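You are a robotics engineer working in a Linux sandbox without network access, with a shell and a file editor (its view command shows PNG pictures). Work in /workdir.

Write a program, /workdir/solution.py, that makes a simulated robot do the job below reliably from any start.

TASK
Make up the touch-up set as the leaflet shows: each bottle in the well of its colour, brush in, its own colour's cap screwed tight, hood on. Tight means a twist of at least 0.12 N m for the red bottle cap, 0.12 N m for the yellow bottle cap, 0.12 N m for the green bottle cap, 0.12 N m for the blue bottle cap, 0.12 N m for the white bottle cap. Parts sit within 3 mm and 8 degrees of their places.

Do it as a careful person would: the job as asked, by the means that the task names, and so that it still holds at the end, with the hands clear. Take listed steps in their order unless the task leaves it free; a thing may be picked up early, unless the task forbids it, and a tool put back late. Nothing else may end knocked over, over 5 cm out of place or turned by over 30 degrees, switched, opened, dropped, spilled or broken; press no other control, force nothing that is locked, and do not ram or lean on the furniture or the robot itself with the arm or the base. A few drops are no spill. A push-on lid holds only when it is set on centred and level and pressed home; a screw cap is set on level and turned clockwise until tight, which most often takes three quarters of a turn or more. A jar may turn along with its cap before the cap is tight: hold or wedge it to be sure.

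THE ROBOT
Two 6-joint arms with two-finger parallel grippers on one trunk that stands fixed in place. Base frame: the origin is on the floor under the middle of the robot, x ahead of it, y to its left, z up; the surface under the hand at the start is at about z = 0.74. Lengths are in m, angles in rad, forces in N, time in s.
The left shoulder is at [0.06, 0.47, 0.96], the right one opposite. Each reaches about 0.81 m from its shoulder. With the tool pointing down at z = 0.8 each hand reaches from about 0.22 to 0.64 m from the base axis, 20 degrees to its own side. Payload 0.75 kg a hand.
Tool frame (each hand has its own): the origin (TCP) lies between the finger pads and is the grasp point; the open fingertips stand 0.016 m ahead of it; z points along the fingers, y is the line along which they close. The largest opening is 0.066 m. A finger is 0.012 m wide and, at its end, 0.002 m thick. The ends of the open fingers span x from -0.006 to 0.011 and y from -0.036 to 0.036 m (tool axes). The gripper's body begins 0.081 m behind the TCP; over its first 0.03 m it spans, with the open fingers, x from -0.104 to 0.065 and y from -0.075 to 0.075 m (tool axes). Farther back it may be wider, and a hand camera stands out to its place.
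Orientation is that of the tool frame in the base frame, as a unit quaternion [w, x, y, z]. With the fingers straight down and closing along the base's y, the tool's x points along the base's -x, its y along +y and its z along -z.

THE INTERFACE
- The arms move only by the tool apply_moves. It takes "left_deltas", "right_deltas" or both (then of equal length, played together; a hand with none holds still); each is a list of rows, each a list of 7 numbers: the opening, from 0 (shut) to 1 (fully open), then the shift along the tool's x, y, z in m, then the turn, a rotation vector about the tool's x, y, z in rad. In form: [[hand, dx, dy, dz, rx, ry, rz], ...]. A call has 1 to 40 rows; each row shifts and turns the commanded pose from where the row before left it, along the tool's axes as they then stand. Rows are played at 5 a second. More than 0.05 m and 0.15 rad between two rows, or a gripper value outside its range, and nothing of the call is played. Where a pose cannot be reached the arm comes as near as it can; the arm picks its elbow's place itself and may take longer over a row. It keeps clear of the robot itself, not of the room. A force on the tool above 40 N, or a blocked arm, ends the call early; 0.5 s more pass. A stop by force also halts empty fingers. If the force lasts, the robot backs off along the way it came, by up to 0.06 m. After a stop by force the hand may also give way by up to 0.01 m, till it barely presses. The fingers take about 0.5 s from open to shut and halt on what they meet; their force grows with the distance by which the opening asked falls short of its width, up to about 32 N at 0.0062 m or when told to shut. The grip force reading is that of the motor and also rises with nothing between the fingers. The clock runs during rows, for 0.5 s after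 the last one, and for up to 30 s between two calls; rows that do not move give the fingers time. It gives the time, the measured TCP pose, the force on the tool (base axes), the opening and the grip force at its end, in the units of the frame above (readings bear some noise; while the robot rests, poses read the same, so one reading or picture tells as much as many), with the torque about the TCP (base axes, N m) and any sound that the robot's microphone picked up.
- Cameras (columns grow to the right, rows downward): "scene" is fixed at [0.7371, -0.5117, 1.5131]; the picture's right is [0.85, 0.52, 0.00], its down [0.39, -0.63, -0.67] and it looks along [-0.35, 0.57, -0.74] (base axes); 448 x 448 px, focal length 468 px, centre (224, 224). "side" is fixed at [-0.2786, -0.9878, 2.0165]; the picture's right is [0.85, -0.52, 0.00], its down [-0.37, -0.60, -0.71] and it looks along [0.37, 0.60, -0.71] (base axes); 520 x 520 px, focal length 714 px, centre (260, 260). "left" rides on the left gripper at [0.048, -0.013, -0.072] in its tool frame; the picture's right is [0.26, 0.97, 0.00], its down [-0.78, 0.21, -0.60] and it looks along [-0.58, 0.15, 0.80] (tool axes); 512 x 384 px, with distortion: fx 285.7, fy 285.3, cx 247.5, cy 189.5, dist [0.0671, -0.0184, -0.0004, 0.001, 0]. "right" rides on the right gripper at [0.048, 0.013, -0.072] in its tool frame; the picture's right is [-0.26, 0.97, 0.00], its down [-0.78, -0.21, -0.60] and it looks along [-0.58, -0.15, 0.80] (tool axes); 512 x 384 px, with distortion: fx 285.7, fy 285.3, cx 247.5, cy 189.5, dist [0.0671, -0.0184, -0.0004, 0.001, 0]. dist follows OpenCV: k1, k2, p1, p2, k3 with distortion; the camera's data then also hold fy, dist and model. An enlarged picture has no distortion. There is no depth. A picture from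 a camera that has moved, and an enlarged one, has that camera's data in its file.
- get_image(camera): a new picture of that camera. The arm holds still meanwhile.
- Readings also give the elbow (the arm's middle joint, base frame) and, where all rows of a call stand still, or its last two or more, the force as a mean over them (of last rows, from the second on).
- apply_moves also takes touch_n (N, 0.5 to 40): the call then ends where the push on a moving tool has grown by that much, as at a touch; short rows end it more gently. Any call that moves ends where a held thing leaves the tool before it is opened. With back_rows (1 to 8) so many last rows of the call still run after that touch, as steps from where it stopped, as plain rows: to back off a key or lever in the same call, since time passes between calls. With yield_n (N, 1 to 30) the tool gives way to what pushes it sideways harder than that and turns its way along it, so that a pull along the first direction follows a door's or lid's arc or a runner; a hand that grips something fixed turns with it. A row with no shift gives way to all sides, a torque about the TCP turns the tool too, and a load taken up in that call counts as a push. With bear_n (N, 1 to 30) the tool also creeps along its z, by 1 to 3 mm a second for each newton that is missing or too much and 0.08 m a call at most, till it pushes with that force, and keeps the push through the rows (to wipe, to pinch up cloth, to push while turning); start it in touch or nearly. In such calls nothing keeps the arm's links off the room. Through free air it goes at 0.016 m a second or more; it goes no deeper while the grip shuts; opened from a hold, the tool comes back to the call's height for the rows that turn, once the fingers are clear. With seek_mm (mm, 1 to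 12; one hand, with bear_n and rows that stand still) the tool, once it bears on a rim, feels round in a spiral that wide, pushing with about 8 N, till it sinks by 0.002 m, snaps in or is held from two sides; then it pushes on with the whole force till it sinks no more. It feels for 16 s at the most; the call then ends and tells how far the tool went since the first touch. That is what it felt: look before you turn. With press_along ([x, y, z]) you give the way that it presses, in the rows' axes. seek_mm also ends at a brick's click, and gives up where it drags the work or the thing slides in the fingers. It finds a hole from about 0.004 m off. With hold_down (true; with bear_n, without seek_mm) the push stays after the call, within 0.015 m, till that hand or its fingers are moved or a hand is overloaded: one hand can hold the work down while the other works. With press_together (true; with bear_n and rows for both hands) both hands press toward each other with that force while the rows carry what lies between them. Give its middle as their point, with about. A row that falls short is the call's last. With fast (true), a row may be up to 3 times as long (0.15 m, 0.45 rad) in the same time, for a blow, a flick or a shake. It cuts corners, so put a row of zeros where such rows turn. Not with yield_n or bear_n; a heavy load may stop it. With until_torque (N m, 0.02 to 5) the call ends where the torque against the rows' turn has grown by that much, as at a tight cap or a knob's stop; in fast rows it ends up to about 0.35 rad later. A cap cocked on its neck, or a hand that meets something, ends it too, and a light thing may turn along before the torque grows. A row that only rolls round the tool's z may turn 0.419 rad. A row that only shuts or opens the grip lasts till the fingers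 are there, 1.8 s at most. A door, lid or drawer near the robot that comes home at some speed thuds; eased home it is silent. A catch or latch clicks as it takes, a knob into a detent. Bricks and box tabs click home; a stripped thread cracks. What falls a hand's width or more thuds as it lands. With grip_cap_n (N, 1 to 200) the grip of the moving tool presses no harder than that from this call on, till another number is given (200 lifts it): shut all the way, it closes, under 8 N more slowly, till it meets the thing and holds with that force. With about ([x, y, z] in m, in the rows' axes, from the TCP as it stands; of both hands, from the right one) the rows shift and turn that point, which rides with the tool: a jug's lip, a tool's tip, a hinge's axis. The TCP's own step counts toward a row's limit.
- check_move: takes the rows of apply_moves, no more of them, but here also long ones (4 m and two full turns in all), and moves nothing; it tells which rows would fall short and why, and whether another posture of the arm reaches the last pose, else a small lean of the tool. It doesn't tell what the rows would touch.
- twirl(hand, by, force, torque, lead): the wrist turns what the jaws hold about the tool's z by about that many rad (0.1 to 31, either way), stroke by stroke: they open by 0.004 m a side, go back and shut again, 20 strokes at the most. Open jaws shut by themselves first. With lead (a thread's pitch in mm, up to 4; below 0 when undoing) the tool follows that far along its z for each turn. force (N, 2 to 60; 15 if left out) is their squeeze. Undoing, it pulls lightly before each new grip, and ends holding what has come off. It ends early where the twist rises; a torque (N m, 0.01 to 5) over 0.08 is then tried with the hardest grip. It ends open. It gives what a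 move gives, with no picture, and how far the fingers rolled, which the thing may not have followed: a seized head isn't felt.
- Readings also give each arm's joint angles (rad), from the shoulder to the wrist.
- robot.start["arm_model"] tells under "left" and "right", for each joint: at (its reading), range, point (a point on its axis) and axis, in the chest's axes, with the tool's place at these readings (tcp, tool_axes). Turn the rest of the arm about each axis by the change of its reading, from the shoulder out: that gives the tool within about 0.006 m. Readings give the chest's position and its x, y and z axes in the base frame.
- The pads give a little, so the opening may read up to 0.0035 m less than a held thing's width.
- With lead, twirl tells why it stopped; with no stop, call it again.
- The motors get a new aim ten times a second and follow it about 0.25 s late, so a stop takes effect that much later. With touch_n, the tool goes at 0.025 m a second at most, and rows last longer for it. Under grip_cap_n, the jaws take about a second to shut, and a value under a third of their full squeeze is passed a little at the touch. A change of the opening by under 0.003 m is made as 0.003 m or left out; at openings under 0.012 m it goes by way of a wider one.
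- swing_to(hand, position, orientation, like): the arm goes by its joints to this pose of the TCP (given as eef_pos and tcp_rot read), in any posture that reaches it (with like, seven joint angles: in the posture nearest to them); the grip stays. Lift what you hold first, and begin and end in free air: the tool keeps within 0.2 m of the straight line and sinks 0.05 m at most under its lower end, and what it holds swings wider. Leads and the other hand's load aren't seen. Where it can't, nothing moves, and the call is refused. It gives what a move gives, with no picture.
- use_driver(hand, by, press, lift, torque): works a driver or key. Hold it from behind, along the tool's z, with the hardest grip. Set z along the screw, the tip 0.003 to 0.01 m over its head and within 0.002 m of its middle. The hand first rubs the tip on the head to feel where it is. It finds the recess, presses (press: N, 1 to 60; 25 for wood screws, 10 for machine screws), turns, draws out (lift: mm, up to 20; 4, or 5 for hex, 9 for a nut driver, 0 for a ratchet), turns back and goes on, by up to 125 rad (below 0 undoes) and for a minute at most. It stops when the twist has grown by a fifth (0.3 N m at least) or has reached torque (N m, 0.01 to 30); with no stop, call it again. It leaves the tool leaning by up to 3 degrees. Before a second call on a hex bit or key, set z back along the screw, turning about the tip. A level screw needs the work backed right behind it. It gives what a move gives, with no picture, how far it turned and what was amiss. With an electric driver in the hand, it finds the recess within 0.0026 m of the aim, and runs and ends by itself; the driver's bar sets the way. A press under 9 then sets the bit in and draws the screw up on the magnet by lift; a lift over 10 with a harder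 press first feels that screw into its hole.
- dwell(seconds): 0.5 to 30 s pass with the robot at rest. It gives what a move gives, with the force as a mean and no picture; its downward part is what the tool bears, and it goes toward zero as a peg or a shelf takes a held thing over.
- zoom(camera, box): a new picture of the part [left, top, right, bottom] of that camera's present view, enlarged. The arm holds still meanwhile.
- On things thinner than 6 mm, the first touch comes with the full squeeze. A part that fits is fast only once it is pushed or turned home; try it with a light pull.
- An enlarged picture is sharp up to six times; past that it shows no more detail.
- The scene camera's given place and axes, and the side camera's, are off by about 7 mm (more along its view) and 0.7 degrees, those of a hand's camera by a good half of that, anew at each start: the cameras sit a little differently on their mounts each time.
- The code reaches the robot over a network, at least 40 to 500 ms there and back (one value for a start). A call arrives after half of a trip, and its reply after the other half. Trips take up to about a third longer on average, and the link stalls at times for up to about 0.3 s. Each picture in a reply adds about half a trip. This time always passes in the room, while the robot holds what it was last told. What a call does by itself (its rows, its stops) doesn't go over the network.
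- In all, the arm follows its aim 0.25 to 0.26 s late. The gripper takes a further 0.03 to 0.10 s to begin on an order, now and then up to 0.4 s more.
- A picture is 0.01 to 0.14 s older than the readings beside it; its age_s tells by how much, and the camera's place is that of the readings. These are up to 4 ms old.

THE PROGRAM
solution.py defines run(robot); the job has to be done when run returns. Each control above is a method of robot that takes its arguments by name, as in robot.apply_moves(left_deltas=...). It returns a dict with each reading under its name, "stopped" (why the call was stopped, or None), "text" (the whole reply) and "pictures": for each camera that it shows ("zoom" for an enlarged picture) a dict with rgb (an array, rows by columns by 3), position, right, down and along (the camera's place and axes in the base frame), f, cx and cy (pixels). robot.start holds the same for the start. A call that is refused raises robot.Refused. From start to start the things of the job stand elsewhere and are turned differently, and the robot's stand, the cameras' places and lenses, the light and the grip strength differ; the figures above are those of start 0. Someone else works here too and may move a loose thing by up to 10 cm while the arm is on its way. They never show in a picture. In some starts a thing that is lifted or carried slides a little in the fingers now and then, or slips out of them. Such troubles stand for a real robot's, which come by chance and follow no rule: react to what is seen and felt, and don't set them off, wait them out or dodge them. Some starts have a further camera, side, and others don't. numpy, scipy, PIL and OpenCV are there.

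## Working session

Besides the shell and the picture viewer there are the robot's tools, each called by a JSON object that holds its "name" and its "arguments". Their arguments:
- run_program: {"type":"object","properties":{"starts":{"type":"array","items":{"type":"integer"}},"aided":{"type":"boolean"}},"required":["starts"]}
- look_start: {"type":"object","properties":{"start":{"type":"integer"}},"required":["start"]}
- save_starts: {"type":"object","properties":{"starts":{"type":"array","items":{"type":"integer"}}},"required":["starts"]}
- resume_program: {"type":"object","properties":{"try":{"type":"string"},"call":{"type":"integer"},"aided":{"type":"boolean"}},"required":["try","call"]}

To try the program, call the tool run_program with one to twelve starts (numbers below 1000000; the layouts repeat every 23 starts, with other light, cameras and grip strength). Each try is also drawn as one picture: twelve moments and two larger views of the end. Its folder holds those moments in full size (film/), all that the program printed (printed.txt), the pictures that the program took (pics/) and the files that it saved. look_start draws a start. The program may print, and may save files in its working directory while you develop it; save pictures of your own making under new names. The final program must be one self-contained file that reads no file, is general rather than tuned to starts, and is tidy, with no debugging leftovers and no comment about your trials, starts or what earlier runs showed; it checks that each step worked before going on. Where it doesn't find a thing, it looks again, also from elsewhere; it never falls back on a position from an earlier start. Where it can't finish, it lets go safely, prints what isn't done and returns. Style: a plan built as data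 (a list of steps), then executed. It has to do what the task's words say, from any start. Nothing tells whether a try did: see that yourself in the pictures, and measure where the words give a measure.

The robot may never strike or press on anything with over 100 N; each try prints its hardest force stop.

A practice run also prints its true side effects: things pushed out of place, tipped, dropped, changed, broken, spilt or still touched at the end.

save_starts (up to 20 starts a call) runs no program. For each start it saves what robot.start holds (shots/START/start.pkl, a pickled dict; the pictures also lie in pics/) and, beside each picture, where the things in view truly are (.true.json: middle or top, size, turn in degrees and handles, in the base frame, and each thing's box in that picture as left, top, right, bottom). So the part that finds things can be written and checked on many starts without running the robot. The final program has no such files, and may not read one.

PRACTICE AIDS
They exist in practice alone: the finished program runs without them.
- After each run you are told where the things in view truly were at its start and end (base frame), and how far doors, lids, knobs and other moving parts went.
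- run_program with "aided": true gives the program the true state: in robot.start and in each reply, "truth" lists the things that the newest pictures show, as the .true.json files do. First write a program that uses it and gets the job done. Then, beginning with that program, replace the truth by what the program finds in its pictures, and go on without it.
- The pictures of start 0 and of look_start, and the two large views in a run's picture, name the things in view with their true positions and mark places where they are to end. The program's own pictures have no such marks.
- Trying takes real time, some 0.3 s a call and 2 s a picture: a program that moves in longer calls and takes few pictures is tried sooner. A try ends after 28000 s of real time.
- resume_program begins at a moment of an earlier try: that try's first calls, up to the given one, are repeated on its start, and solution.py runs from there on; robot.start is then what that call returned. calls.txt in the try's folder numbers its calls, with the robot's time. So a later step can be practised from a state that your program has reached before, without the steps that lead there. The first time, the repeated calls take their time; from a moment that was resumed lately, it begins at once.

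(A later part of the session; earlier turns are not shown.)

```bash
cd /workdir && cat tools/trace.py && cat src/00_head.py src/10_geometry.py src/20_shapes.py
```

```text
# ---- development tracing (appended to experiments only)
import os, pickle, time, sys
np.set_printoptions(precision=4,suppress=True,linewidth=200)
os.makedirs('tr',exist_ok=True); _log=open('log.txt','w',buffering=1); _n=[0]; _robot=[None]; _t=[0,0]; _truth={}
def LOG(*a): print('[%d %.0fs cpu%.0f]'%(_t[1],_t[0],time.process_time()),*a,file=_log)
def TRACE(tag,view=None,items=(),text=''):
    if view is None: return LOG(tag,text)
    _n[0]+=1; im=np.clip(view.rgb,0,255).astype(np.uint8)[:,:,::-1].copy()
    for k,(shape,pose) in enumerate(items):
        P,N,L=outline(shape,pose,view,(),200)
        for u in view.project(P)[0]: cv2.circle(im,tuple((u*16).astype(int)),8,((255,0,255),(0,255,0),(0,0,255))[min(k,2)],-1,cv2.LINE_AA,4)
    t='%d %s %s'%(_n[0],tag,text); cv2.putText(im,t,(3,14),0,.45,(0,0,0),3); cv2.putText(im,t,(3,14),0,.45,(0,255,255),1)
    cv2.imwrite('tr/%04d.jpg'%_n[0],im,[1,85]); LOG('pic',t)
class Spy:
    def __init__(s,r): s.r=r; s.start=r.start; s.Refused=r.Refused; s.see(r.start)
    def see(s,out):
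        _t[0]=out.get('t',_t[0])
        for t in out.get('truth',()): _truth.setdefault('all',[]).append(t)
        if 'truth' in out: _truth['last']=out['truth']
    def __getattr__(s,name):
        def f(**kw):
            out=getattr(s.r,name)(**kw); _t[1]+=1; s.see(out)
            if out.get('stopped'): LOG('STOPPED',name,out['stopped'])
            if out.get('sound') or 'sound' in out.get('text','').lower(): LOG('SOUND',[l for l in out['text'].split('\n') if 'sound' in l.lower()])
            return out
        return f
def tpose(t):
    return frame(Rotation.from_euler('ZX',[t['yaw'],t['tilt']],degrees=True).as_matrix(),t['centre'])
def true_things(start):
    out=[]
    for t in start['truth']:
        n=t['name']; kind='bottle' if 'touch-up bottle' in n else 'cap' if 'cap' in n else 'brush' if 'brush' in n else 'hood' if 'hood' in n else None
        if kind is None: continue
        P=tpose(t)
        if kind=='hood': P=P@spin(Z*np.pi/2)
        if not any(o.kind==kind and length(o.at-P[:3,3])<.004 for o in out): out.append(Thing(kind,n.split()[0] if kind in('bottle','cap') else 'dark' if kind=='hood' else 'white',P))
    return out
def fmt(d): return np.r_[d[:3]/MM,d[3:]/DEG].round(1)
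def setup(robot,views=4):
    robot=Spy(robot); w=World(robot); w.things=true_things(robot.start)
    hood=[t for t in w.things if t.kind=='hood'][0]
    true_tray=shift((.485+.05*round((hood.at[0]-.57)/.05),.03+.05*round((hood.at[1]-.03)/.05),TRAY_Z))
    w.calibration=Calibration(w.arms.values(),true_tray); w.true_tray=true_tray
    for arm in w.arms.values():
        arm.take_aim(); w.park(arm); w.sight_fingers(arm)
    for arm in w.arms.values():
        s=SIDES[arm.side]
        for y,dist,az,sl in ((.07,.24,-40,.5),(.06,.17,0,.5),(.08,.17,-85,.5),(.1,.17,-50,.15),(.03,.17,-45,.8))[:views]:
            P=carry(w.tray,(0,y*s,0)); pose,c=w.viewpoint(arm,P,dist,level(az*s*DEG),sl)
            if pose is None: continue
            w.travel(arm,pose); w.sight_tray(w.look(arm))
        w.park(arm)
    for t in w.things: t.pose=w.tray@inv(true_tray)@t.pose
    LOG('tray',fmt(gap(true_tray,w.tray)))
    return w
def told(w,thing):
    ts=[t for t in _truth.get('last',()) if thing.kind in t['name'] and ('cap' in t['name'])==(thing.kind=='cap')]
    if not ts: return None
    t=min(ts,key=lambda t:length(np.array(t['centre'])-thing.at)); return (t['name'],((np.array(t['centre'])-w.true_tray[:3,3])/MM).round(1),t['yaw'],t['tilt'])
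def well(w,colour,z,yaw=-np.pi/2): return w.tray@frame(turn(Z*yaw),np.array([0,(COLOURS.index(colour)-2)*50,z])*MM)
def pick_of(w,kind,colour=None): return [t for t in w.things if t.kind==kind and t.home is None and (colour is None or t.colour==colour)][0]
_rec=open('plays.pkl','wb'); _play=Arm.play; _nc=Arm.note_camera
def play(s,aims,**o):
    a0,r0=s.aim,s.reading; out=_play(s,aims,**o)
    pickle.dump(dict(k='play',n=_t[1],t=_t[0],side=s.side,aim0=a0,r0=r0,aims=np.array(aims),r=s.reading,F=s.reply[s.side+'_contact_force'],T=s.torque,o=o,held=s.held and s.held.kind,stop=out,habit=s.habit.copy(),fn=[sys._getframe(i).f_code.co_name for i in (1,2)]),_rec); _rec.flush(); return out
def note_camera(s,told):
    _nc(s,told); pickle.dump(dict(k='cam',n=_t[1],side=s.side,r=s.reading),_rec)
Arm.play=play; Arm.note_camera=note_camera
def save(w,name):
    r=w.robot; w.robot=None
    for a in w.arms.values(): a.robot=None
    import copyreg,io
    class P(pickle.Pickler):
        def persistent_id(s,o):
            if isinstance(o,type) and o.__name__ in globals() and globals()[o.__name__] is o and o.__module__==World.__module__: return o.__name__
    with open(name+'.pkl','wb') as f: P(f,2).dump((w,_t[1]))
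    w.robot=r
    for a in w.arms.values(): a.robot=r
    LOG('SAVED',name)
def load(path,robot):
    class U(pickle.Unpickler):
        def persistent_load(s,i): return globals()[i]
    w,n=U(open(path,'rb')).load(); _t[1]=n; w.robot=Spy(robot)
    for a in w.arms.values(): a.robot=w.robot; a.force=np.zeros(3)
    return w
def FT(arm): return np.array(arm.reply[arm.side+'_contact_force']),arm.torque
def pack(v):
    d=dict(v.__dict__); d['rgb']=np.clip(v.rgb,0,255).round().astype(np.uint8); d['screens']=None
    if 'arm' in d: d['arm']=v.arm.side; d['held']=None
    return d
"""Make up the touch-up set: bottles into their wells, brushes in, caps screwed on, hood on."""
import collections
import contextlib
import copy
import itertools
from dataclasses import dataclass

import cv2
import numpy as np
from scipy import linalg, ndimage
from scipy.spatial import ConvexHull
from scipy.spatial.transform import Rotation

MM = 0.001
DEG = np.pi / 180
X, Y, Z = np.eye(3)
DOWN = np.diag([-1.0, 1, -1])


def TRACE(*args):
    pass
# ---------------------------------------------------------------- poses

def frame(rot=np.eye(3), at=(0, 0, 0)):
    pose = np.eye(4)
    pose[:3, :3], pose[:3, 3] = rot, at
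    return pose


def inv(pose):
    rot = pose[:3, :3].T
    return frame(rot, -rot @ pose[:3, 3])


def carry(pose, points):
    return np.asarray(points) @ pose[:3, :3].T + pose[:3, 3]


def turn(vector):
    return cv2.Rodrigues(np.array(vector, float))[0]


def turn_of(rot):
    return Rotation.from_matrix(rot).as_rotvec()


def shift(by):
    return frame(at=by)


def raised(pose, by):
    return shift(Z * by) @ pose


def spin(vector, about=(0, 0, 0)):
    rot = turn(vector)
    return frame(rot, about - rot @ about)


def nudged(pose, delta):
    """The pose shifted by delta[:3] and turned about its own origin by delta[3:], in the outer axes."""
    return frame(turn(delta[3:]) @ pose[:3, :3], pose[:3, 3] + delta[:3])


def gap(a, b):
    """The delta that nudges pose a to pose b."""
    return np.r_[b[:3, 3] - a[:3, 3], turn_of(b[:3, :3] @ a[:3, :3].T)]


def unit(v):
    return np.asarray(v, float) / (np.linalg.norm(v) + 1e-12)


def length(v):
    return float(np.linalg.norm(v))


def swing(a, b):
    """The shortest turn that takes direction a to direction b."""
    axis = np.cross(a, b)
    return unit(axis) * np.arctan2(length(axis), np.dot(a, b))


def wrap(angle):
    return (angle + np.pi) % (2 * np.pi) - np.pi


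def heading(v):
    return float(np.arctan2(v[1], v[0]))


def level(angle):
    return np.array([np.cos(angle), np.sin(angle), 0.0])


YAWS = np.array([spin(Z * k * 15 * DEG) for k in range(24)])


# ---------------------------------------------------------------- convex pieces

class Piece:
    """A convex solid, or a flat mark that faces one way. `look` names how it stands out in a picture."""

    def __init__(self, points, look=None, facing=None, coarse=None):
        self.points, self.look, self.facing = np.array(points, float), look, facing
        self.middle = self.points.mean(0)
        self.radius = np.linalg.norm(self.points - self.middle, axis=1).max()
        self.box = np.array(list(itertools.product(*zip(self.points.min(0), self.points.max(0)))))
        self.planes = None
        if facing is None:
            hull = ConvexHull(self.points if coarse is None else coarse)
            self.planes = np.unique(hull.equations.round(6), axis=0)

    def distance(self, points):
        """Distance of points from the solid, negative inside; a little short beside its edges."""
        return (points @ self.planes[:, :3].T + self.planes[:, 3]).max(-1)

    def hides(self, points, eye, grow):
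        """Whether the solid, grown by `grow`, lies between each point and the eye."""
        start = points @ self.planes[:, :3].T + self.planes[:, 3] - grow
        slope = (eye - points) @ self.planes[:, :3].T
        cross = -start / np.where(abs(slope) < 1e-12, 1e-12, slope)
        enter = np.where(slope < 0, cross, 0).max(1)
        leave = np.where(slope >= 0, cross, 1).min(1)
        return enter < leave


def ring(radius, z, sides=40):
    a = np.arange(sides) * 2 * np.pi / sides
    return np.c_[radius * np.cos(a), radius * np.sin(a), np.full(sides, z)] * MM


def lathe(profile, look):
    """A round solid about z from (radius, z) pairs in mm."""
    return Piece(np.vstack([ring(r, z) for r, z in profile]), look,
                 coarse=np.vstack([ring(r, z, 12) for r, z in profile]))


def disc(radius, z, look, facing=Z):
    return Piece(ring(radius, z), look, facing)


def corners(xs, ys, zs):
    return np.array(list(itertools.product(xs, ys, zs)), float) * MM


def block(xs, ys, zs, look=None):
    return Piece(corners(xs, ys, zs), look)


def rounded(xs, ys, zs, radius):
    """Points on a box (mm) with rounded edges."""
    ways = np.array([unit(w) for w in itertools.product((0, 0.45, 1), repeat=3) if max(w) == 1])
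    signs = corners((-1, 1), (-1, 1), (-1, 1)) / MM
    inner = corners(xs, ys, zs) - signs * radius * MM
    return (inner[:, None] + signs[:, None] * ways * radius * MM).reshape(-1, 3)
# ---------------------------------------------------------------- the things, in mm, each about its own middle

COLOURS = ('white', 'blue', 'green', 'yellow', 'red')
TABLE_Z, BOARD_Z, TRAY_Z = 0.740, 0.752, 0.782
WELL_PITCH = 50


def bottle_shape(colour):
    return [Piece(rounded((-15, 15), (-15, 15), (-28.5, 18.5), 3), colour, coarse=corners((-15, 15), (-15, 15), (-28.5, 18))),
            lathe([(8.9, 18.5), (8.9, 28.5)], 'pale'),
            disc(5.6, 28.5, 'dark')]


def cap_shape(colour):
    return [lathe([(13, -13.5), (13, 12), (11.5, 13.5)], colour),
            disc(11.5, 13.5, 'edge'),
            disc(10.5, -13.5, 'dark', -Z)]


def brush_shape(_):
    return [lathe([(8, 15), (8, 26), (7, 27)], 'white'),
            lathe([(2, 8), (4, 12), (4, 15)], 'white'),
            lathe([(2, -15.6), (2, 8)], 'white'),
            lathe([(1, -26.7), (2.4, -22.5), (2.4, -15.6)], 'dark')]


def tray_shape():
    """The origin lies in the middle of the top, the wells along y."""
    pieces = [block((-23.8, 23.8), (-125.7, 125.7), (-20, -0.4), 'dark'), block((-27.7, 27.7), (-129.5, 129.5), (-29.2, -20), 'dark')]
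    for k, colour in enumerate(COLOURS):
        y, look = (k - 2) * WELL_PITCH, 'bright' if colour == 'white' else colour
        pieces += [Piece(corners((side * 16.2, side * 23.3), (y - 15.1, y + 15.1), (0,)), look, Z) for side in (1, -1)]
        pieces.append(Piece(corners((-24.2,), (y - 21, y + 21), (-13.1, -3)), look, -X))
    return pieces


def rack_shape():
    """The rack and the cleats, which are fixed to the board round the tray."""
    pieces = [block((-115, -85), (-100, 100), (5.7, 13.7))]
    for side in (1, -1):
        pieces += [block((-115, -85), (side * 100, side * 110), (-30, 13.7)), block((-20, 20), (side * 131, side * 143), (-30, -21))]
        pieces += [block((end * 29, end * 41), (side * 95, side * 125), (-30, -21)) for end in (1, -1)]
    return pieces + [Piece(ring(4.3, 13.75, 16) + np.array([-100, k * 40, 0]) * MM, 'dark', Z) for k in range(-2, 3)]


# The bench, in the tray's frame.
TRAY = tray_shape()
BOARD = block((-199, 120), (-360, 360), (-42, -30))
TABLE = block((-235, 600), (-900, 620), (-80, -42))
LEAFLET = Piece(np.vstack([corners((150, 400), (-250, 230), (-42,)), corners((290, 400), (-250, 230), (240,))]))
BENCH = TRAY + rack_shape() + [BOARD, LEAFLET, TABLE]


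def finger_shape(opening):
    """Both fingers in the tool frame, `opening` m apart."""
    wedge = np.vstack([corners((-1.9, 8.1), (0, 1.7), (16,)), corners((-21.2, 18.8), (25.7,), (-38,)),
                       corners((-25.5, 21.2), (6.5, 26.1), (-50,))])
    bulge = np.vstack([ring(9.55, y, 16)[:, [0, 2, 1]] + np.array([x, 0, z]) * MM
                       for x, z in ((-16.4, -51.3), (17.65, -49.5)) for y in (6.6, 26.1)])
    foot = corners((-19, 21), (6, 26), (-81, -58))
    return [Piece((points + Y * opening / 2) * (1, side, 1), look)
            for side in (1, -1) for points, look in ((wedge, 'dark'), (bulge, 'dark'), (foot, None))]


def hood_shape(_):
    """The long side lies along y."""
    return [Piece(rounded((-7, 7), (-25, 25), (31.5, 49.5), 2.5), 'dark', coarse=corners((-7, 7), (-25, 25), (31.5, 49.5))),
            block((-28, 28), (-130, 130), (-49.5, 31.5))]


def gripper_balls(opening, mount):
    """Points and balls that outline the gripper in the tool frame: rows of x, y, z and radius."""
    balls = []
    for z in (16, 11, 6, 0, -7, -15, -24, -34, -44, -54, -61):
        low, high = np.interp(z, (-61, -52, 16), (-21, -26, -1.9)), np.interp(z, (-61, -50, -38, 16), (22, 27, 20, 8.1))
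        inner, outer = np.interp(z, (-50, 16), (6.5, 0)), np.interp(z, (-38, 16), (26, 1.7))
        xs, ys = np.linspace(low, high, 3 if z > -10 else 4), np.linspace(inner, outer, 2 if z > -10 else 3)
        rim = [(x, y) for x in xs for y in ys if x in xs[[0, -1]] or y in ys[[0, -1]]]
        balls += [(x, way * (y + opening / MM / 2), z, 0) for x, y in rim for way in (1, -1)]
    balls += [(x, y, -87, 12) for x in (-10, 10) for y in np.linspace(-67, 67, 7)]
    balls += [(x, y, z, 11) for x, z in ((-95, -107), (-99, -120), (-82, -112), (-68, -119), (-73, -131)) for y in (-12, 12)]
    balls += [(*carry(mount, -0.008 * Z) / MM, 14), (32, mount[1, 3] / MM, -90, 12), (-44, 0, -126, 16)]
    balls += [(0, 0, z, 36) for z in (-125, -160, -200)]
    return np.array(balls) * MM


def skin(shape):
    """Points all over a shape's solids."""
    points = []
    for piece in shape:
        if piece.planes is not None:
            low, high = piece.box[0], piece.box[-1]
            counts = np.clip((high - low) / 0.008, 1, 12).astype(int) + 2
            grid = np.array(list(itertools.product(*map(np.linspace, low, high, counts))))
            ways = grid[((grid == low) | (grid == high)).any(1)] - piece.middle
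            slopes = ways @ piece.planes[:, :3].T / -(piece.planes[:, :3] @ piece.middle + piece.planes[:, 3])
            points.append(piece.middle + ways / slopes.max(1, keepdims=True))
    return np.vstack(points)


SHAPES = {'bottle': bottle_shape, 'brush': brush_shape, 'cap': cap_shape, 'hood': hood_shape}
SKINS = {kind: skin(shape('white')) for kind, shape in SHAPES.items()}
```

```bash
cd /workdir && cat tools/build.sh; cat src/30_vision.py
```

```text
#!/bin/bash
# build.sh            -> solution.py = final program
# build.sh exp.py     -> solution.py = program + experiment (redefines run)
cd /workdir
python3 - "$@" <<'P'
import glob,sys
s='\n\n'.join(open(f).read().rstrip('\n')+'\n' for f in sorted(glob.glob('src/*.py')))
open('sol.py','w').write(s)
for a in sys.argv[1:]: s+='\n\n'+open(a).read()
open('solution.py','w').write(s)
P
python3 -m py_compile solution.py
# ---------------------------------------------------------------- pictures

class View:
    """A picture without distortion, with its camera's pose in the base frame."""

    def __init__(self, picture):
        self.rgb = cv2.GaussianBlur(picture['rgb'].astype(np.float32), (0, 0), 0.7)
        self.height, self.width = self.rgb.shape[:2]
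        self.f, self.centre = picture['f'], np.array([picture['cx'], picture['cy']]) - 0.5
        u, _, vt = np.linalg.svd(np.c_[picture['right'], picture['down'], picture['along']])
        self.told = frame(u @ vt, picture['position'])
        self.pose = self.told
        self.screens = []

    @property
    def eye(self):
        return self.pose[:3, 3]

    def project(self, points):
        local = carry(inv(self.pose), points)
        depth = local[..., 2]
        return self.centre + self.f * local[..., :2] / np.maximum(depth, 1e-3)[..., None], depth

    def ray(self, pixel):
        flat = (np.asarray(pixel, float) - self.centre) / self.f
        return np.concatenate([flat, np.ones(flat.shape[:-1] + (1,))], -1) @ self.pose[:3, :3].T

    def on_level(self, pixel, z):
        ray = self.ray(pixel)
        return self.eye + ray * ((z - self.eye[2]) / np.minimum(ray[..., 2], -1e-3))[..., None]

    def inside(self, pixels, margin=0):
        return ((pixels >= margin) & (pixels <= np.array([self.width, self.height]) - 1 - margin)).all(-1)

    def sample(self, pixels):
        grid = np.asarray(pixels, np.float32).reshape(-1, np.shape(pixels)[-2], 2)
        values = cv2.remap(self.rgb, grid, None, cv2.INTER_LINEAR, borderMode=cv2.BORDER_REPLICATE)
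        return values.reshape(np.shape(pixels)[:-1] + (3,))

    def cover(self, solids, grow=0):
        """The pixels on which the (piece, pose) solids lie, and `grow` more round them."""
        mask = np.zeros((self.height, self.width), np.uint8)
        for piece, pose in solids:
            local = carry(inv(self.pose) @ pose, piece.points) - 0.01 * Z
            front, back = local[local[:, 2] > 0][:, None], local[local[:, 2] <= 0]
            cuts = front + (back - front) * front[..., 2:] / (front - back)[..., 2:]
            local = np.vstack([front[:, 0], cuts.reshape(-1, 3)]) + 0.01 * Z
            if len(local):
                pixels = (self.centre + self.f * local[:, :2] / local[:, 2:]) * 4
                cv2.fillConvexPoly(mask, cv2.convexHull(pixels.round().astype(np.int32)), 1, shift=2)
        size = 2 * abs(grow) + 1
        return (cv2.dilate if grow > 0 else cv2.erode)(mask, np.ones((size, size), np.uint8)) > 0

    def depths(self, solids):
        """For each pixel, the depth at which it meets the first of the (piece, pose) solids."""
        depth = np.full((self.height, self.width), np.inf, np.float32)
        for piece, pose in solids:
            rows, columns = np.nonzero(self.cover([(piece, pose)]))
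            heights = piece.planes[:, :3] @ carry(inv(pose), self.eye) + piece.planes[:, 3]
            slopes = self.ray(np.c_[columns, rows]) @ (pose[:3, :3] @ piece.planes[heights > 0, :3].T)
            meets = (heights[heights > 0] / np.maximum(-slopes, 1e-6)).max(1, initial=0)
            depth[rows, columns] = np.minimum(depth[rows, columns], meets)
        return depth

    def sees(self, points, solids=(), grow=0.001):
        """Whether each point is in the picture, with none of the (piece, pose) solids before it."""
        pixels, depth = self.project(points)
        seen = self.inside(pixels, 2) & (depth > 0.02)
        for piece, pose in itertools.chain(solids, self.screens):
            if piece.planes is None or not seen.any():
                continue
            back = inv(pose)
            local, eye = carry(back, points[seen]), carry(back, self.eye)
            way = local - eye
            along = np.clip(way @ (piece.middle - eye) / (way * way).sum(1), 0, 1)
            if np.linalg.norm(eye + along[:, None] * way - piece.middle, axis=1).min() < piece.radius + grow:
                seen[seen] = ~piece.hides(local, eye, grow)
        return seen


def tones(rgb):
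    """Brightness, red over green and green over blue, as logarithms."""
    log = np.log(rgb + 12)
    return np.stack([np.log(rgb.mean(-1) + 12), log[..., 0] - log[..., 1], log[..., 1] - log[..., 2]], -1)


# The way in `tones` by which a piece differs from what lies round it.
LOOKS = {'red': (0, 1, 0), 'green': (0, -1, 0), 'blue': (0, -0.3, -0.8), 'yellow': (0.2, 0, 1),
         'white': (1.2, -0.3, -1.2), 'pale': (1, 0, 0), 'bright': (0.8, 0, 0), 'dark': (-1, 0, 0), 'edge': (0, 0, 0)}


def outline(shape, pose, view, solids=(), count=160):
    """Points on the visible rims of a shape's pieces: base-frame places, outward normals in the picture, looks."""
    eye = carry(inv(pose), view.eye)
    rims = []
    for piece in shape:
        if piece.look is None or piece.facing is not None and piece.facing @ unit(eye - piece.middle) < 0.15:
            continue
        pixels, depth = view.project(carry(pose, piece.points))
        if depth.min() < 0.005:
            continue
        loop = cv2.convexHull(pixels.astype(np.float32), returnPoints=False)[:, 0]
        steps = np.roll(pixels[loop], -1, 0) - pixels[loop]
        rims.append((piece, loop, steps, np.linalg.norm(steps, axis=1) + 1e-9))
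    spacing = np.clip(sum(rim[3].sum() for rim in rims) / count, 2.5, 14)
    found = [(np.zeros((0, 3)), np.zeros((0, 2)), np.zeros((0, 3)))]
    for piece, loop, steps, sizes in rims:
        ends = np.cumsum(sizes)
        marks = np.arange(spacing / 2, ends[-1], spacing)
        k = np.searchsorted(ends, marks)
        part = (1 - (ends[k] - marks) / sizes[k])[:, None]
        points = piece.points[loop[k]] * (1 - part) + piece.points[np.roll(loop, -1)[k]] * part
        keep = np.ones(len(points), bool)
        for other in shape:
            if other is not piece and other.planes is not None and piece.facing is None:
                keep &= ~other.hides(points, eye, 0.1 * MM)
            elif other.planes is not None and other is not piece:
                keep &= ~other.hides(points, eye, -0.2 * MM)
        normals = np.c_[steps[k, 1], -steps[k, 0]] / sizes[k, None]
        found.append((carry(pose, points[keep]), normals[keep], np.tile(LOOKS[piece.look], (keep.sum(), 1))))
    points, normals, looks = (np.concatenate(column) for column in zip(*found))
    seen = view.sees(points, solids)
    return points[seen], normals[seen], looks[seen]


def edge_profiles(view, pixels, normals, looks, reach):
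    """For each rim point, how much like the wanted edge the picture is at each pixel along its normal (0 to 1),
    and where exactly that edge lies."""
    offsets = np.arange(-reach - 3, reach + 4)
    line = pixels[:, None] + offsets[:, None] * normals[:, None]
    across = normals[:, None, ::-1] * (1.2, -1.2)
    rgb = (view.sample(line - across) + view.sample(line) + view.sample(line + across)) / 3
    slope = np.linalg.norm(rgb[:, 2:] - rgb[:, :-2], axis=-1)
    before, here, after = slope[:, 1:-3], slope[:, 2:-2], slope[:, 3:-1]
    tone = tones(rgb)
    step = (tone[:, :-6] + tone[:, 1:-5] - tone[:, 5:-1] - tone[:, 6:]) / 2
    wanted = np.where(looks.any(1)[:, None], np.einsum('nok,nk->no', step, looks), np.linalg.norm(step, axis=-1))
    strength = np.clip(wanted / 0.22, 0, 1) * 0.75 + 0.25 * np.clip(np.linalg.norm(step, axis=-1) / 0.3, 0, 1)
    strength *= (here >= before) & (here > after) & view.inside(line[:, 3:-3], 2)
    strength *= here / (here + 8) * np.sqrt(here / (here.max(1, keepdims=True) + 1e-6)) ** 0.5
    exact = offsets[3:-3] + np.clip(0.5 * (before - after) / np.minimum(before - 2 * here + after, -1e-6), -0.5, 0.5)
    return strength, exact


def rim_motion(view, points, normals, about):
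    """Pixels by which each rim point moves along its normal for a nudge of the shape about a point."""
    local = carry(inv(view.pose), points)
    depth = local[:, 2:]
    pull = view.f / depth * np.c_[normals, -(normals * local[:, :2]).sum(1, keepdims=True) / depth]
    pull = pull @ view.pose[:3, :3].T
    return np.c_[pull, np.cross(points - about, pull)]


@dataclass
class Fit:
    pose: np.ndarray
    support: float = 0.0                    # share of the visible rim that lies on edges
    count: int = 0                          # visible rim points
    spread: np.ndarray = None               # covariance of a nudge of the pose
    hold: float = 0.0                       # that share for the rim that fixes the pose in its least certain direction


def spread_of(shifts, turns, axes=np.eye(3)):
    """Covariance of a nudge from its standard deviations in mm and degrees along the given axes."""
    sizes = np.r_[np.broadcast_to(shifts, 3) * MM, np.broadcast_to(turns, 3) * DEG]
    root = np.kron(np.eye(2), axes) * np.maximum(sizes, 1e-6)
    return root @ root.T


def search(shape, pose, views, spread, solids, dice):
    """The pose within the spread whose rim lies best on edges, by ever narrower random trials, and how many pixels it moved."""
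    root = np.linalg.cholesky(spread)
    motions, profiles = [], []
    rims = [(view, *outline(shape, pose, view, solids, 110)) for view in views]
    rims = [(view, points, normals, looks, rim_motion(view, points, normals, pose[:3, 3]) @ root)
            for view, points, normals, looks in rims if len(points)]
    if not rims:
        return pose, 0
    reach = int(np.clip(2.6 * max(np.linalg.norm(rim[4], axis=1).max() for rim in rims), 4, 90))
    for view, points, normals, looks, motion in rims:
        profiles.append(edge_profiles(view, view.project(points)[0], normals, looks, reach)[0])
        motions.append(motion)
    motion, profile = np.concatenate(motions).astype(np.float32), np.concatenate(profiles).astype(np.float32)
    profile = np.pad(profile, ((0, 0), (1, 1)))
    rows = np.arange(len(profile)) * profile.shape[1]
    stiffness = motion.T @ motion / len(motion)
    trials = dice.normal(size=(1500, 6)) * 1.2
    trials[0] = 0
    blur = max(reach / 9, 1.5)
    while True:
        soft = profile.copy()
        for k in range(1, int(2 * blur) + 1):
            fade = np.float32(np.exp(-0.5 * (k / blur) ** 2))
            soft[:, k:] = np.maximum(soft[:, k:], profile[:, :-k] * fade)
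            soft[:, :-k] = np.maximum(soft[:, :-k], profile[:, k:] * fade)
        soft[:, [0, -1]] = 0
        where = np.clip(trials.astype(np.float32) @ motion.T + (reach + 1.5), 0, 2 * reach + 2).astype(np.int32)
        score = soft.ravel()[where + rows].mean(1) - 0.004 * (trials ** 2).sum(1)
        best = trials[np.argsort(-score)[:25]]
        if blur < 1.2:
            return nudged(pose, root @ best[0]), abs(motion @ best[0]).max()
        jitter = np.linalg.cholesky(np.linalg.inv(np.eye(6) * 4 + stiffness * 3 / blur ** 2))
        trials = np.vstack([best, np.repeat(best, 24, 0) + dice.normal(size=(600, 6)) @ jitter.T])
        blur /= 1.6


def fit_shape(shape, guess, views, spread, solids=(), start=None, seek=True):
    """Lay a shape's rim on the edges in the views, near a guess with the given spread."""
    pose = guess if start is None else start
    dice = np.random.default_rng(0)
    for _ in range(3 * seek):
        pose, moved = search(shape, pose, views, spread, solids, dice)
        if moved < 5:
            break
    prior = np.linalg.inv(spread)
    for width in (2.5, 1.6, 1.0, 0.8):
        motions, strengths, places, plain = [], [], [], []
        for view in views:
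            points, normals, looks = outline(shape, pose, view, solids)
            if len(points):
                strength, exact = edge_profiles(view, view.project(points)[0], normals, looks, 6)
                motions.append(rim_motion(view, points, normals, pose[:3, 3]))
                strengths.append(strength)
                places.append(exact)
                plain.append(looks.any(1))
        if sum(map(len, motions)) < 8:
            return Fit(pose, spread=spread)
        motion, strength, exact, plain = map(np.concatenate, (motions, strengths, places, plain))
        delta, owed, rows = np.zeros(6), gap(pose, guess), np.arange(len(motion))
        for _ in range(4):
            miss = exact - (motion @ delta)[:, None]
            weights = strength / (1 + (miss / width) ** 2) ** 2
            pick = weights.argmax(1)
            weight, place = weights[rows, pick], exact[rows, pick]
            trust = weight / max(width, 1.0) ** 2 * min(1, 25 / len(motion))
            firmness = (motion.T * trust) @ motion + prior
            delta = np.linalg.solve(firmness, (motion.T * trust) @ place + prior @ owed)
        pose = nudged(pose, delta)
        on_edge = strength * (abs(exact - (motion @ delta)[:, None]) < 1.5)
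    support, pushes = np.clip(on_edge.max(1) / 0.5, 0, 1)[plain], motion[plain, :3]
    whole = pushes.T @ pushes
    slack = np.eye(3) * (0.02 * np.trace(whole) + 1)
    hold = linalg.eigvalsh((pushes.T * support) @ pushes + slack, whole + slack)[0]
    return Fit(pose, support.sum() / max(len(support), 1), len(support), np.linalg.inv(firmness), hold)


def fit_well(shape, guess, views, spread, solids=(), tries=8):
    """The best of several fits that set out from here and there within the spread."""
    dice, fits = np.random.default_rng(1), []
    for k in range(tries):
        start = nudged(guess, dice.multivariate_normal(np.zeros(6), spread) * (k > 0))
        fits.append(fit_shape(shape, guess, views, spread, solids, start))
        if fits[-1].support > 0.78 and fits[-1].hold > 0.72 or not fits[0].count:
            break
    return max(fits, key=lambda fit: (fit.support + fit.hold) * min(fit.count / max(fits[0].count, 1) * 1.5, 1))
```

```bash
cd /workdir && cat src/40_arm.py src/50_calibration.py
```

```text
# ---------------------------------------------------------------- the arm's joints

SIDES = {'left': 1, 'right': -1}
UPPER_ARM, FOREARM, HAND = np.array([0.0596, 0, 0.2999]), 0.3, 0.1998
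LOWEST = np.array([-1.9, -1.4, 0.60, -2.6, 0.33, -2.95])
HIGHEST = np.array([1.9, 1.19, 2.90, 2.6, 2.10, 2.95])
FULL_OPENING = 0.066
STIFFNESS = np.array([200, 285, 245, 40, 40, 10])       # N m per rad


def links(shoulder, q):
    """Each joint's axis and a point on it, and the tool's pose. Both arms count their angles as the right one does."""
    rot, at, axes, points = np.eye(3), shoulder, [], []
    for angle, axis, reach in zip(q, (Z, Y, Y, Z, Y, Z), (0 * Z, UPPER_ARM, FOREARM * Z, 0 * Z, HAND * Z, 0 * Z)):
        axes.append(rot @ axis)
        points.append(at)
        rot = rot @ turn(axis * angle)
        at = at + rot @ reach
    return np.array(axes), np.array(points), frame(rot, at)


def jacobian(shoulder, q, point=None):
    """The nudge of the tool, about the point or else its own origin, for a turn of each joint."""
    axes, points, tool = links(shoulder, q)
    return np.c_[np.cross(axes, (tool[:3, 3] if point is None else point) - points), axes].T


def joints_for(shoulder, poses):
    """Joint angles for one tool pose or many, with the elbow up and the wrist unflipped; not a number where out of reach."""
    poses = np.asarray(poses)
    wrist = poses[..., :3, 3] - HAND * poses[..., :3, 2] - shoulder
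    out, far, upper = np.hypot(wrist[..., 0], wrist[..., 1]), np.linalg.norm(wrist, axis=-1), length(UPPER_ARM)
    crook = np.arctan2(UPPER_ARM[0], UPPER_ARM[2])
    with np.errstate(invalid='ignore'):
        bend = np.arccos((far ** 2 - upper ** 2 - FOREARM ** 2) / (2 * upper * FOREARM))
    waist = np.arctan2(wrist[..., 1], wrist[..., 0])
    lift = np.arctan2(out, wrist[..., 2]) - np.arctan2(FOREARM * np.sin(bend), upper + FOREARM * np.cos(bend)) - crook
    pitch, zero = lift + bend + crook, np.zeros_like(waist)
    cw, sw, cp, sp = np.cos(waist), np.sin(waist), np.cos(pitch), np.sin(pitch)
    back = np.stack([np.stack([cw * cp, sw * cp, -sp], -1), np.stack([-sw, cw, zero], -1),
                     np.stack([cw * sp, sw * sp, cp], -1)], -2)
    m = back @ poses[..., :3, :3]
    return np.stack([waist, lift, bend + crook, np.arctan2(m[..., 1, 2], m[..., 0, 2]),
                     np.arccos(np.clip(m[..., 2, 2], -1, 1)), np.arctan2(m[..., 2, 1], -m[..., 2, 0])], -1)


def room_to_limits(q):
    """The least angle between any joint and the end of the range in which it works well."""
    return np.nan_to_num(np.minimum(q - LOWEST, HIGHEST - q).min(-1), nan=-1.0)


def give(shoulder, q):
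    """How far each joint sags under the arm's weight, and how far friction lets it trail its aim."""
    axes, points, tool = links(shoulder, q)
    hand = 8.3 * np.cross(carry(tool, (-0.012, 0, -0.12)) - points, -Z)
    arm = np.cross(8.8 * (points[2] - points[1]) + 4.0 * (points[3] - points[1]), -Z) @ axes[1]
    load = (hand * axes).sum(1) + arm * np.eye(6)[1]
    sag = load * (0, 3.3, 0.8, 6, 6, 0) + (0, 0, 3.5, 0, 0, 0)
    return sag * 0.001, (np.array([2.5, 10, 8, 3.5, 4.5, 4.5]) + abs(load) * (0, 1.1, 0, 0, 0, 0)) * 0.001


def eased(count):
    """Shares of a way for so many rows, setting out and arriving gently."""
    speed = np.minimum(np.minimum(np.arange(count) + 1.0, 0.75 * (count - np.arange(count)) - 0.35), 2)
    return np.cumsum(speed) / speed.sum()


class Trouble(Exception):
    """A step did not go as it should."""


class Cornered(Trouble):
    """The fingers can't get at a thing."""


class Arm:
    """One arm. Its poses and joint angles are the true ones: the readings plus the errors that calibration finds."""

    def __init__(self, robot, side):
        self.robot, self.side = robot, side
        self.mounting = np.array([0.06, 0.47 * SIDES[side], 0.96])
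        self.errors = np.zeros(15)                      # joints' zeros, the camera's mount, the shoulder's place
        self.habit = np.zeros((2, 6))                   # what each joint was seen to trail beyond `give`, falling and rising
        self.lean = np.zeros(6)                         # the side of its friction on which each joint rests
        self.opening = FULL_OPENING
        self.held, self.held_width, self.aim, self.aim_known = None, 0, None, False
        self.note(robot.start)
        self.told_mount = inv(links(self.mounting, self.reading)[2]) @ View(robot.start['pictures'][side]).told

    @property
    def shoulder(self):
        return self.mounting + self.errors[12:]

    @property
    def mount(self):
        return nudged(self.told_mount, self.errors[6:12])

    @property
    def joints(self):
        return self.reading + self.errors[:6]

    @property
    def pose(self):
        return self.pose_at(self.joints)

    def pose_at(self, joints):
        return links(self.shoulder, joints)[2]

    def joints_at(self, poses):
        return joints_for(self.shoulder, poses)

    def solids(self):
        """A generous outline of the arm, for what it hides from a camera."""
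        _, points, tool = links(self.shoulder, self.joints)
        joints, cube = [points[1] - 0.15 * Z, *points[1:4], carry(tool, -0.12 * Z)], corners(*[(-48, 48)] * 3)
        limbs = [(Piece(np.vstack([a + cube, b + cube])), np.eye(4)) for a, b in itertools.pairwise(joints)]
        hand = [block((-25, 25), (-80, 80), (-135, -70)), block((-112, 70), (-30, 30), (-145, -62))]
        return limbs + [(piece, tool) for piece in hand + finger_shape(self.width)]

    def note(self, reply):
        mirror = -SIDES[self.side]
        self.reading = np.array(reply[self.side + '_joint angles'])[[0, 1, 3, 4, 5, 6]] * (mirror, 1, 1, mirror, 1, mirror)
        self.width = reply[self.side + '_finger_gap']
        self.torque = np.array(reply[self.side + '_wrist_torque'])
        self.force = np.array(reply[self.side + '_contact_force'])
        self.reply = reply

    def note_camera(self, told):
        """A picture tells the arm's pose afresh."""
        slope = jacobian(self.mounting, self.reading)
        miss = gap(links(self.mounting, self.reading)[2], told @ inv(self.told_mount))
        self.reading = self.reading + np.linalg.solve(slope.T @ slope + 1e-4 * np.eye(6), slope.T @ miss)

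    def take_aim(self):
        """Give the motors a known aim that keeps the arm where it is."""
        self.aim, self.lean = self.reading - give(self.mounting, self.reading)[0], np.zeros(6)
        pose = links(self.mounting, self.aim)[2]
        x, y, z, w = Rotation.from_matrix(pose[:3, :3]).as_quat()
        try:
            self.note(self.robot.swing_to(hand=self.side, position=pose[:3, 3].tolist(), orientation=[w, x, y, z]))
        except self.robot.Refused:
            self.aim = self.reading
        self.aim_known = True

    def play(self, aims, **options):
        """Send the motors through these aims, a row or more for each. Returns why the robot stopped short, if it did."""
        rows, at = [], links(self.mounting, self.aim)[2]
        for aim in aims:
            whole = gap(at, links(self.mounting, aim)[2])
            parts = int(max(length(whole[:3]) / 0.047, length(whole[3:]) / 0.142)) + 1
            for k in range(1, parts + 1):
                pose = links(self.mounting, self.aim + (aim - self.aim) * k / parts)[2]
                step, at = inv(at) @ pose, pose
                rows.append([self.opening / FULL_OPENING, *step[:3, 3].tolist(), *turn_of(step[:3, :3]).tolist()])
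            self.aim = aim
        for k in range(0, len(rows), 40):
            self.note(self.robot.apply_moves(**{self.side + '_deltas': rows[k:k + 40]}, **options))
            if self.reply['stopped']:
                self.aim, self.lean, self.aim_known = self.reading, np.zeros(6), False
                return self.reply['stopped']
            if self.held and self.width < 0.4 * self.held_width:
                return 'the fingers are empty'
        return None

    def follow(self, path, force=None, **options):
        """Move through these joint angles, a row for each, aiming past them by the joints' sag and friction.
        With a force (N, base axes), the tool also bears that hard on what it meets."""
        if not np.isfinite(path).all():
            raise Trouble('out of reach')
        if not self.aim_known:
            self.take_aim()
        aims, start = [], self.reading
        edge = start
        for joints in path:
            wanted = joints - self.errors[:6]
            moving = abs(wanted - edge) > 0.0009
            self.lean = np.where(moving, np.sign(wanted - edge), self.lean)
            edge = np.where(moving, wanted, edge)
            sag, trail = give(self.mounting, wanted)
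            habit = np.where(self.lean > 0, self.habit[1], self.habit[0])
            aim = wanted - sag + trail * self.lean - habit
            if force is None:
                aims.append(np.where(edge != start, aim, self.aim))
            else:
                aims.append(aim + jacobian(self.shoulder, joints)[:3].T @ force / STIFFNESS)
        stopped = self.play(aims, **options)
        if force is None and not stopped:
            sure = abs(edge - start) > 0.004
            self.habit[(self.lean > 0).astype(int), np.arange(6)] += 0.3 * sure * np.clip(self.reading - wanted, -0.01, 0.01)
        return stopped

    def line(self, start, goal, stride=0.02):
        """Joint angles along the straight way between two poses."""
        whole = gap(start, goal)
        count = int(max(length(whole[:3]) / stride, length(whole[3:]) / (5 * stride)) + 2)
        return list(self.joints_at([nudged(start, whole * share) for share in eased(count)]))

    def slide(self, goal, stride=0.02, **options):
        if stopped := self.follow(self.line(self.pose, goal, stride), **options):
            raise Trouble(f'the {self.side} arm stopped: {stopped}')

    def grip(self, opening):
        self.opening = float(np.clip(opening, 0, FULL_OPENING))
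        self.play([self.aim])
# ---------------------------------------------------------------- calibration

class Calibration:
    """Finds the arms' errors and the tray's place together, from all pictures of the tray and the fingers so far."""

    ARM_SPREAD = np.r_[np.array([0.7, 0.4, 0.4, 2, 2, 2]) * DEG, [4 * MM] * 3, [0.25 * DEG] * 3, [1.2 * MM] * 3]
    TRAY_SPREAD = np.array([15 * MM, 15 * MM, 0.2 * MM, 0.03 * DEG, 0.03 * DEG, 2 * DEG])

    def __init__(self, arms, tray_guess):
        self.arms, self.guess, self.tray = list(arms), tray_guess, tray_guess
        self.sightings, self.mounts = [], {}
        self.covariance = np.diag(np.r_[self.ARM_SPREAD, self.ARM_SPREAD, self.TRAY_SPREAD] ** 2)
        self.known, self.known_firmness = np.zeros(36), np.linalg.inv(self.covariance)

    @property
    def state(self):
        return np.r_[self.arms[0].errors, self.arms[1].errors, gap(self.guess, self.tray)]

    def settle(self):
        """Sum up the pictures so far, and allow that the tray may slide a little from here on."""
        self.covariance[30:, 30:] += spread_of((0.5, 0.5, 0), (0, 0, 0.15))
        self.known, self.known_firmness = self.state, np.linalg.inv(self.covariance)
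        self.sightings, self.mounts = [], {}

    def saw_fingers(self, arm, mount, spread):
        self.mounts[arm.side] = gap(arm.told_mount, mount), np.linalg.inv(spread + spread_of(0.3, 0.1))
        self.solve()

    def saw_tray(self, arm, view, fit):
        firmness = np.linalg.inv(fit.spread + spread_of(0.35, 0.08))
        self.sightings.append((arm, view.reading, inv(view.pose) @ fit.pose, firmness))
        self.solve()

    def camera_slope(self, arm, reading, point):
        """The camera's pose, and how errors nudge what it sees at a point, relative to the tray's own nudge."""
        joints = reading + arm.errors[:6]
        tool = arm.pose_at(joints)
        camera, axes = tool @ arm.mount, tool[:3, :3]
        point = carry(camera, point)
        first = 15 * self.arms.index(arm)
        slope = np.zeros((6, 36))
        slope[:, first:first + 6] = jacobian(arm.shoulder, joints, point)
        slope[:3, first + 6:first + 9] = axes
        slope[:, first + 9:first + 12] = np.c_[np.cross(axes.T, point - camera[:3, 3]), axes.T].T
        slope[:3, first + 12:first + 15] = np.eye(3)
        return camera, slope

    def doubt(self, arm, point):
        """Covariance of the pose in which this arm's camera now shows something at a point, as against the tray."""
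        slope = self.camera_slope(arm, arm.reading, carry(inv(arm.pose @ arm.mount), point))[1]
        slope[:, 30:] = -np.eye(6)
        slope[:3, 33:] = np.cross(point - self.tray[:3, 3], np.eye(3)).T
        return slope @ self.covariance @ slope.T + spread_of(0.5, 0.15)

    def solve(self):
        for _ in range(3):
            state = self.state
            firmness, pull = self.known_firmness.copy(), self.known_firmness @ (self.known - state)
            for k, arm in enumerate(self.arms):
                if arm.side in self.mounts:
                    seen, weight = self.mounts[arm.side]
                    part = slice(15 * k + 6, 15 * k + 12)
                    firmness[part, part] += weight
                    pull[part] += weight @ (seen - state[part])
            for arm, reading, seen, weight in self.sightings:
                camera, slope = self.camera_slope(arm, reading, seen[:3, 3])
                slope[:, 30:] = -np.eye(6)
                miss = gap(camera @ seen, self.tray)
                oddity = miss @ np.linalg.solve(np.linalg.inv(weight) + slope @ self.covariance @ slope.T, miss)
                weight = weight / (1 + oddity / 15)
                firmness += slope.T @ weight @ slope
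                pull += slope.T @ weight @ miss
            self.covariance = np.linalg.inv(firmness)
            state += self.covariance @ pull
            self.arms[0].errors, self.arms[1].errors = state[:15], state[15:30]
            self.tray = nudged(self.guess, state[30:])
```

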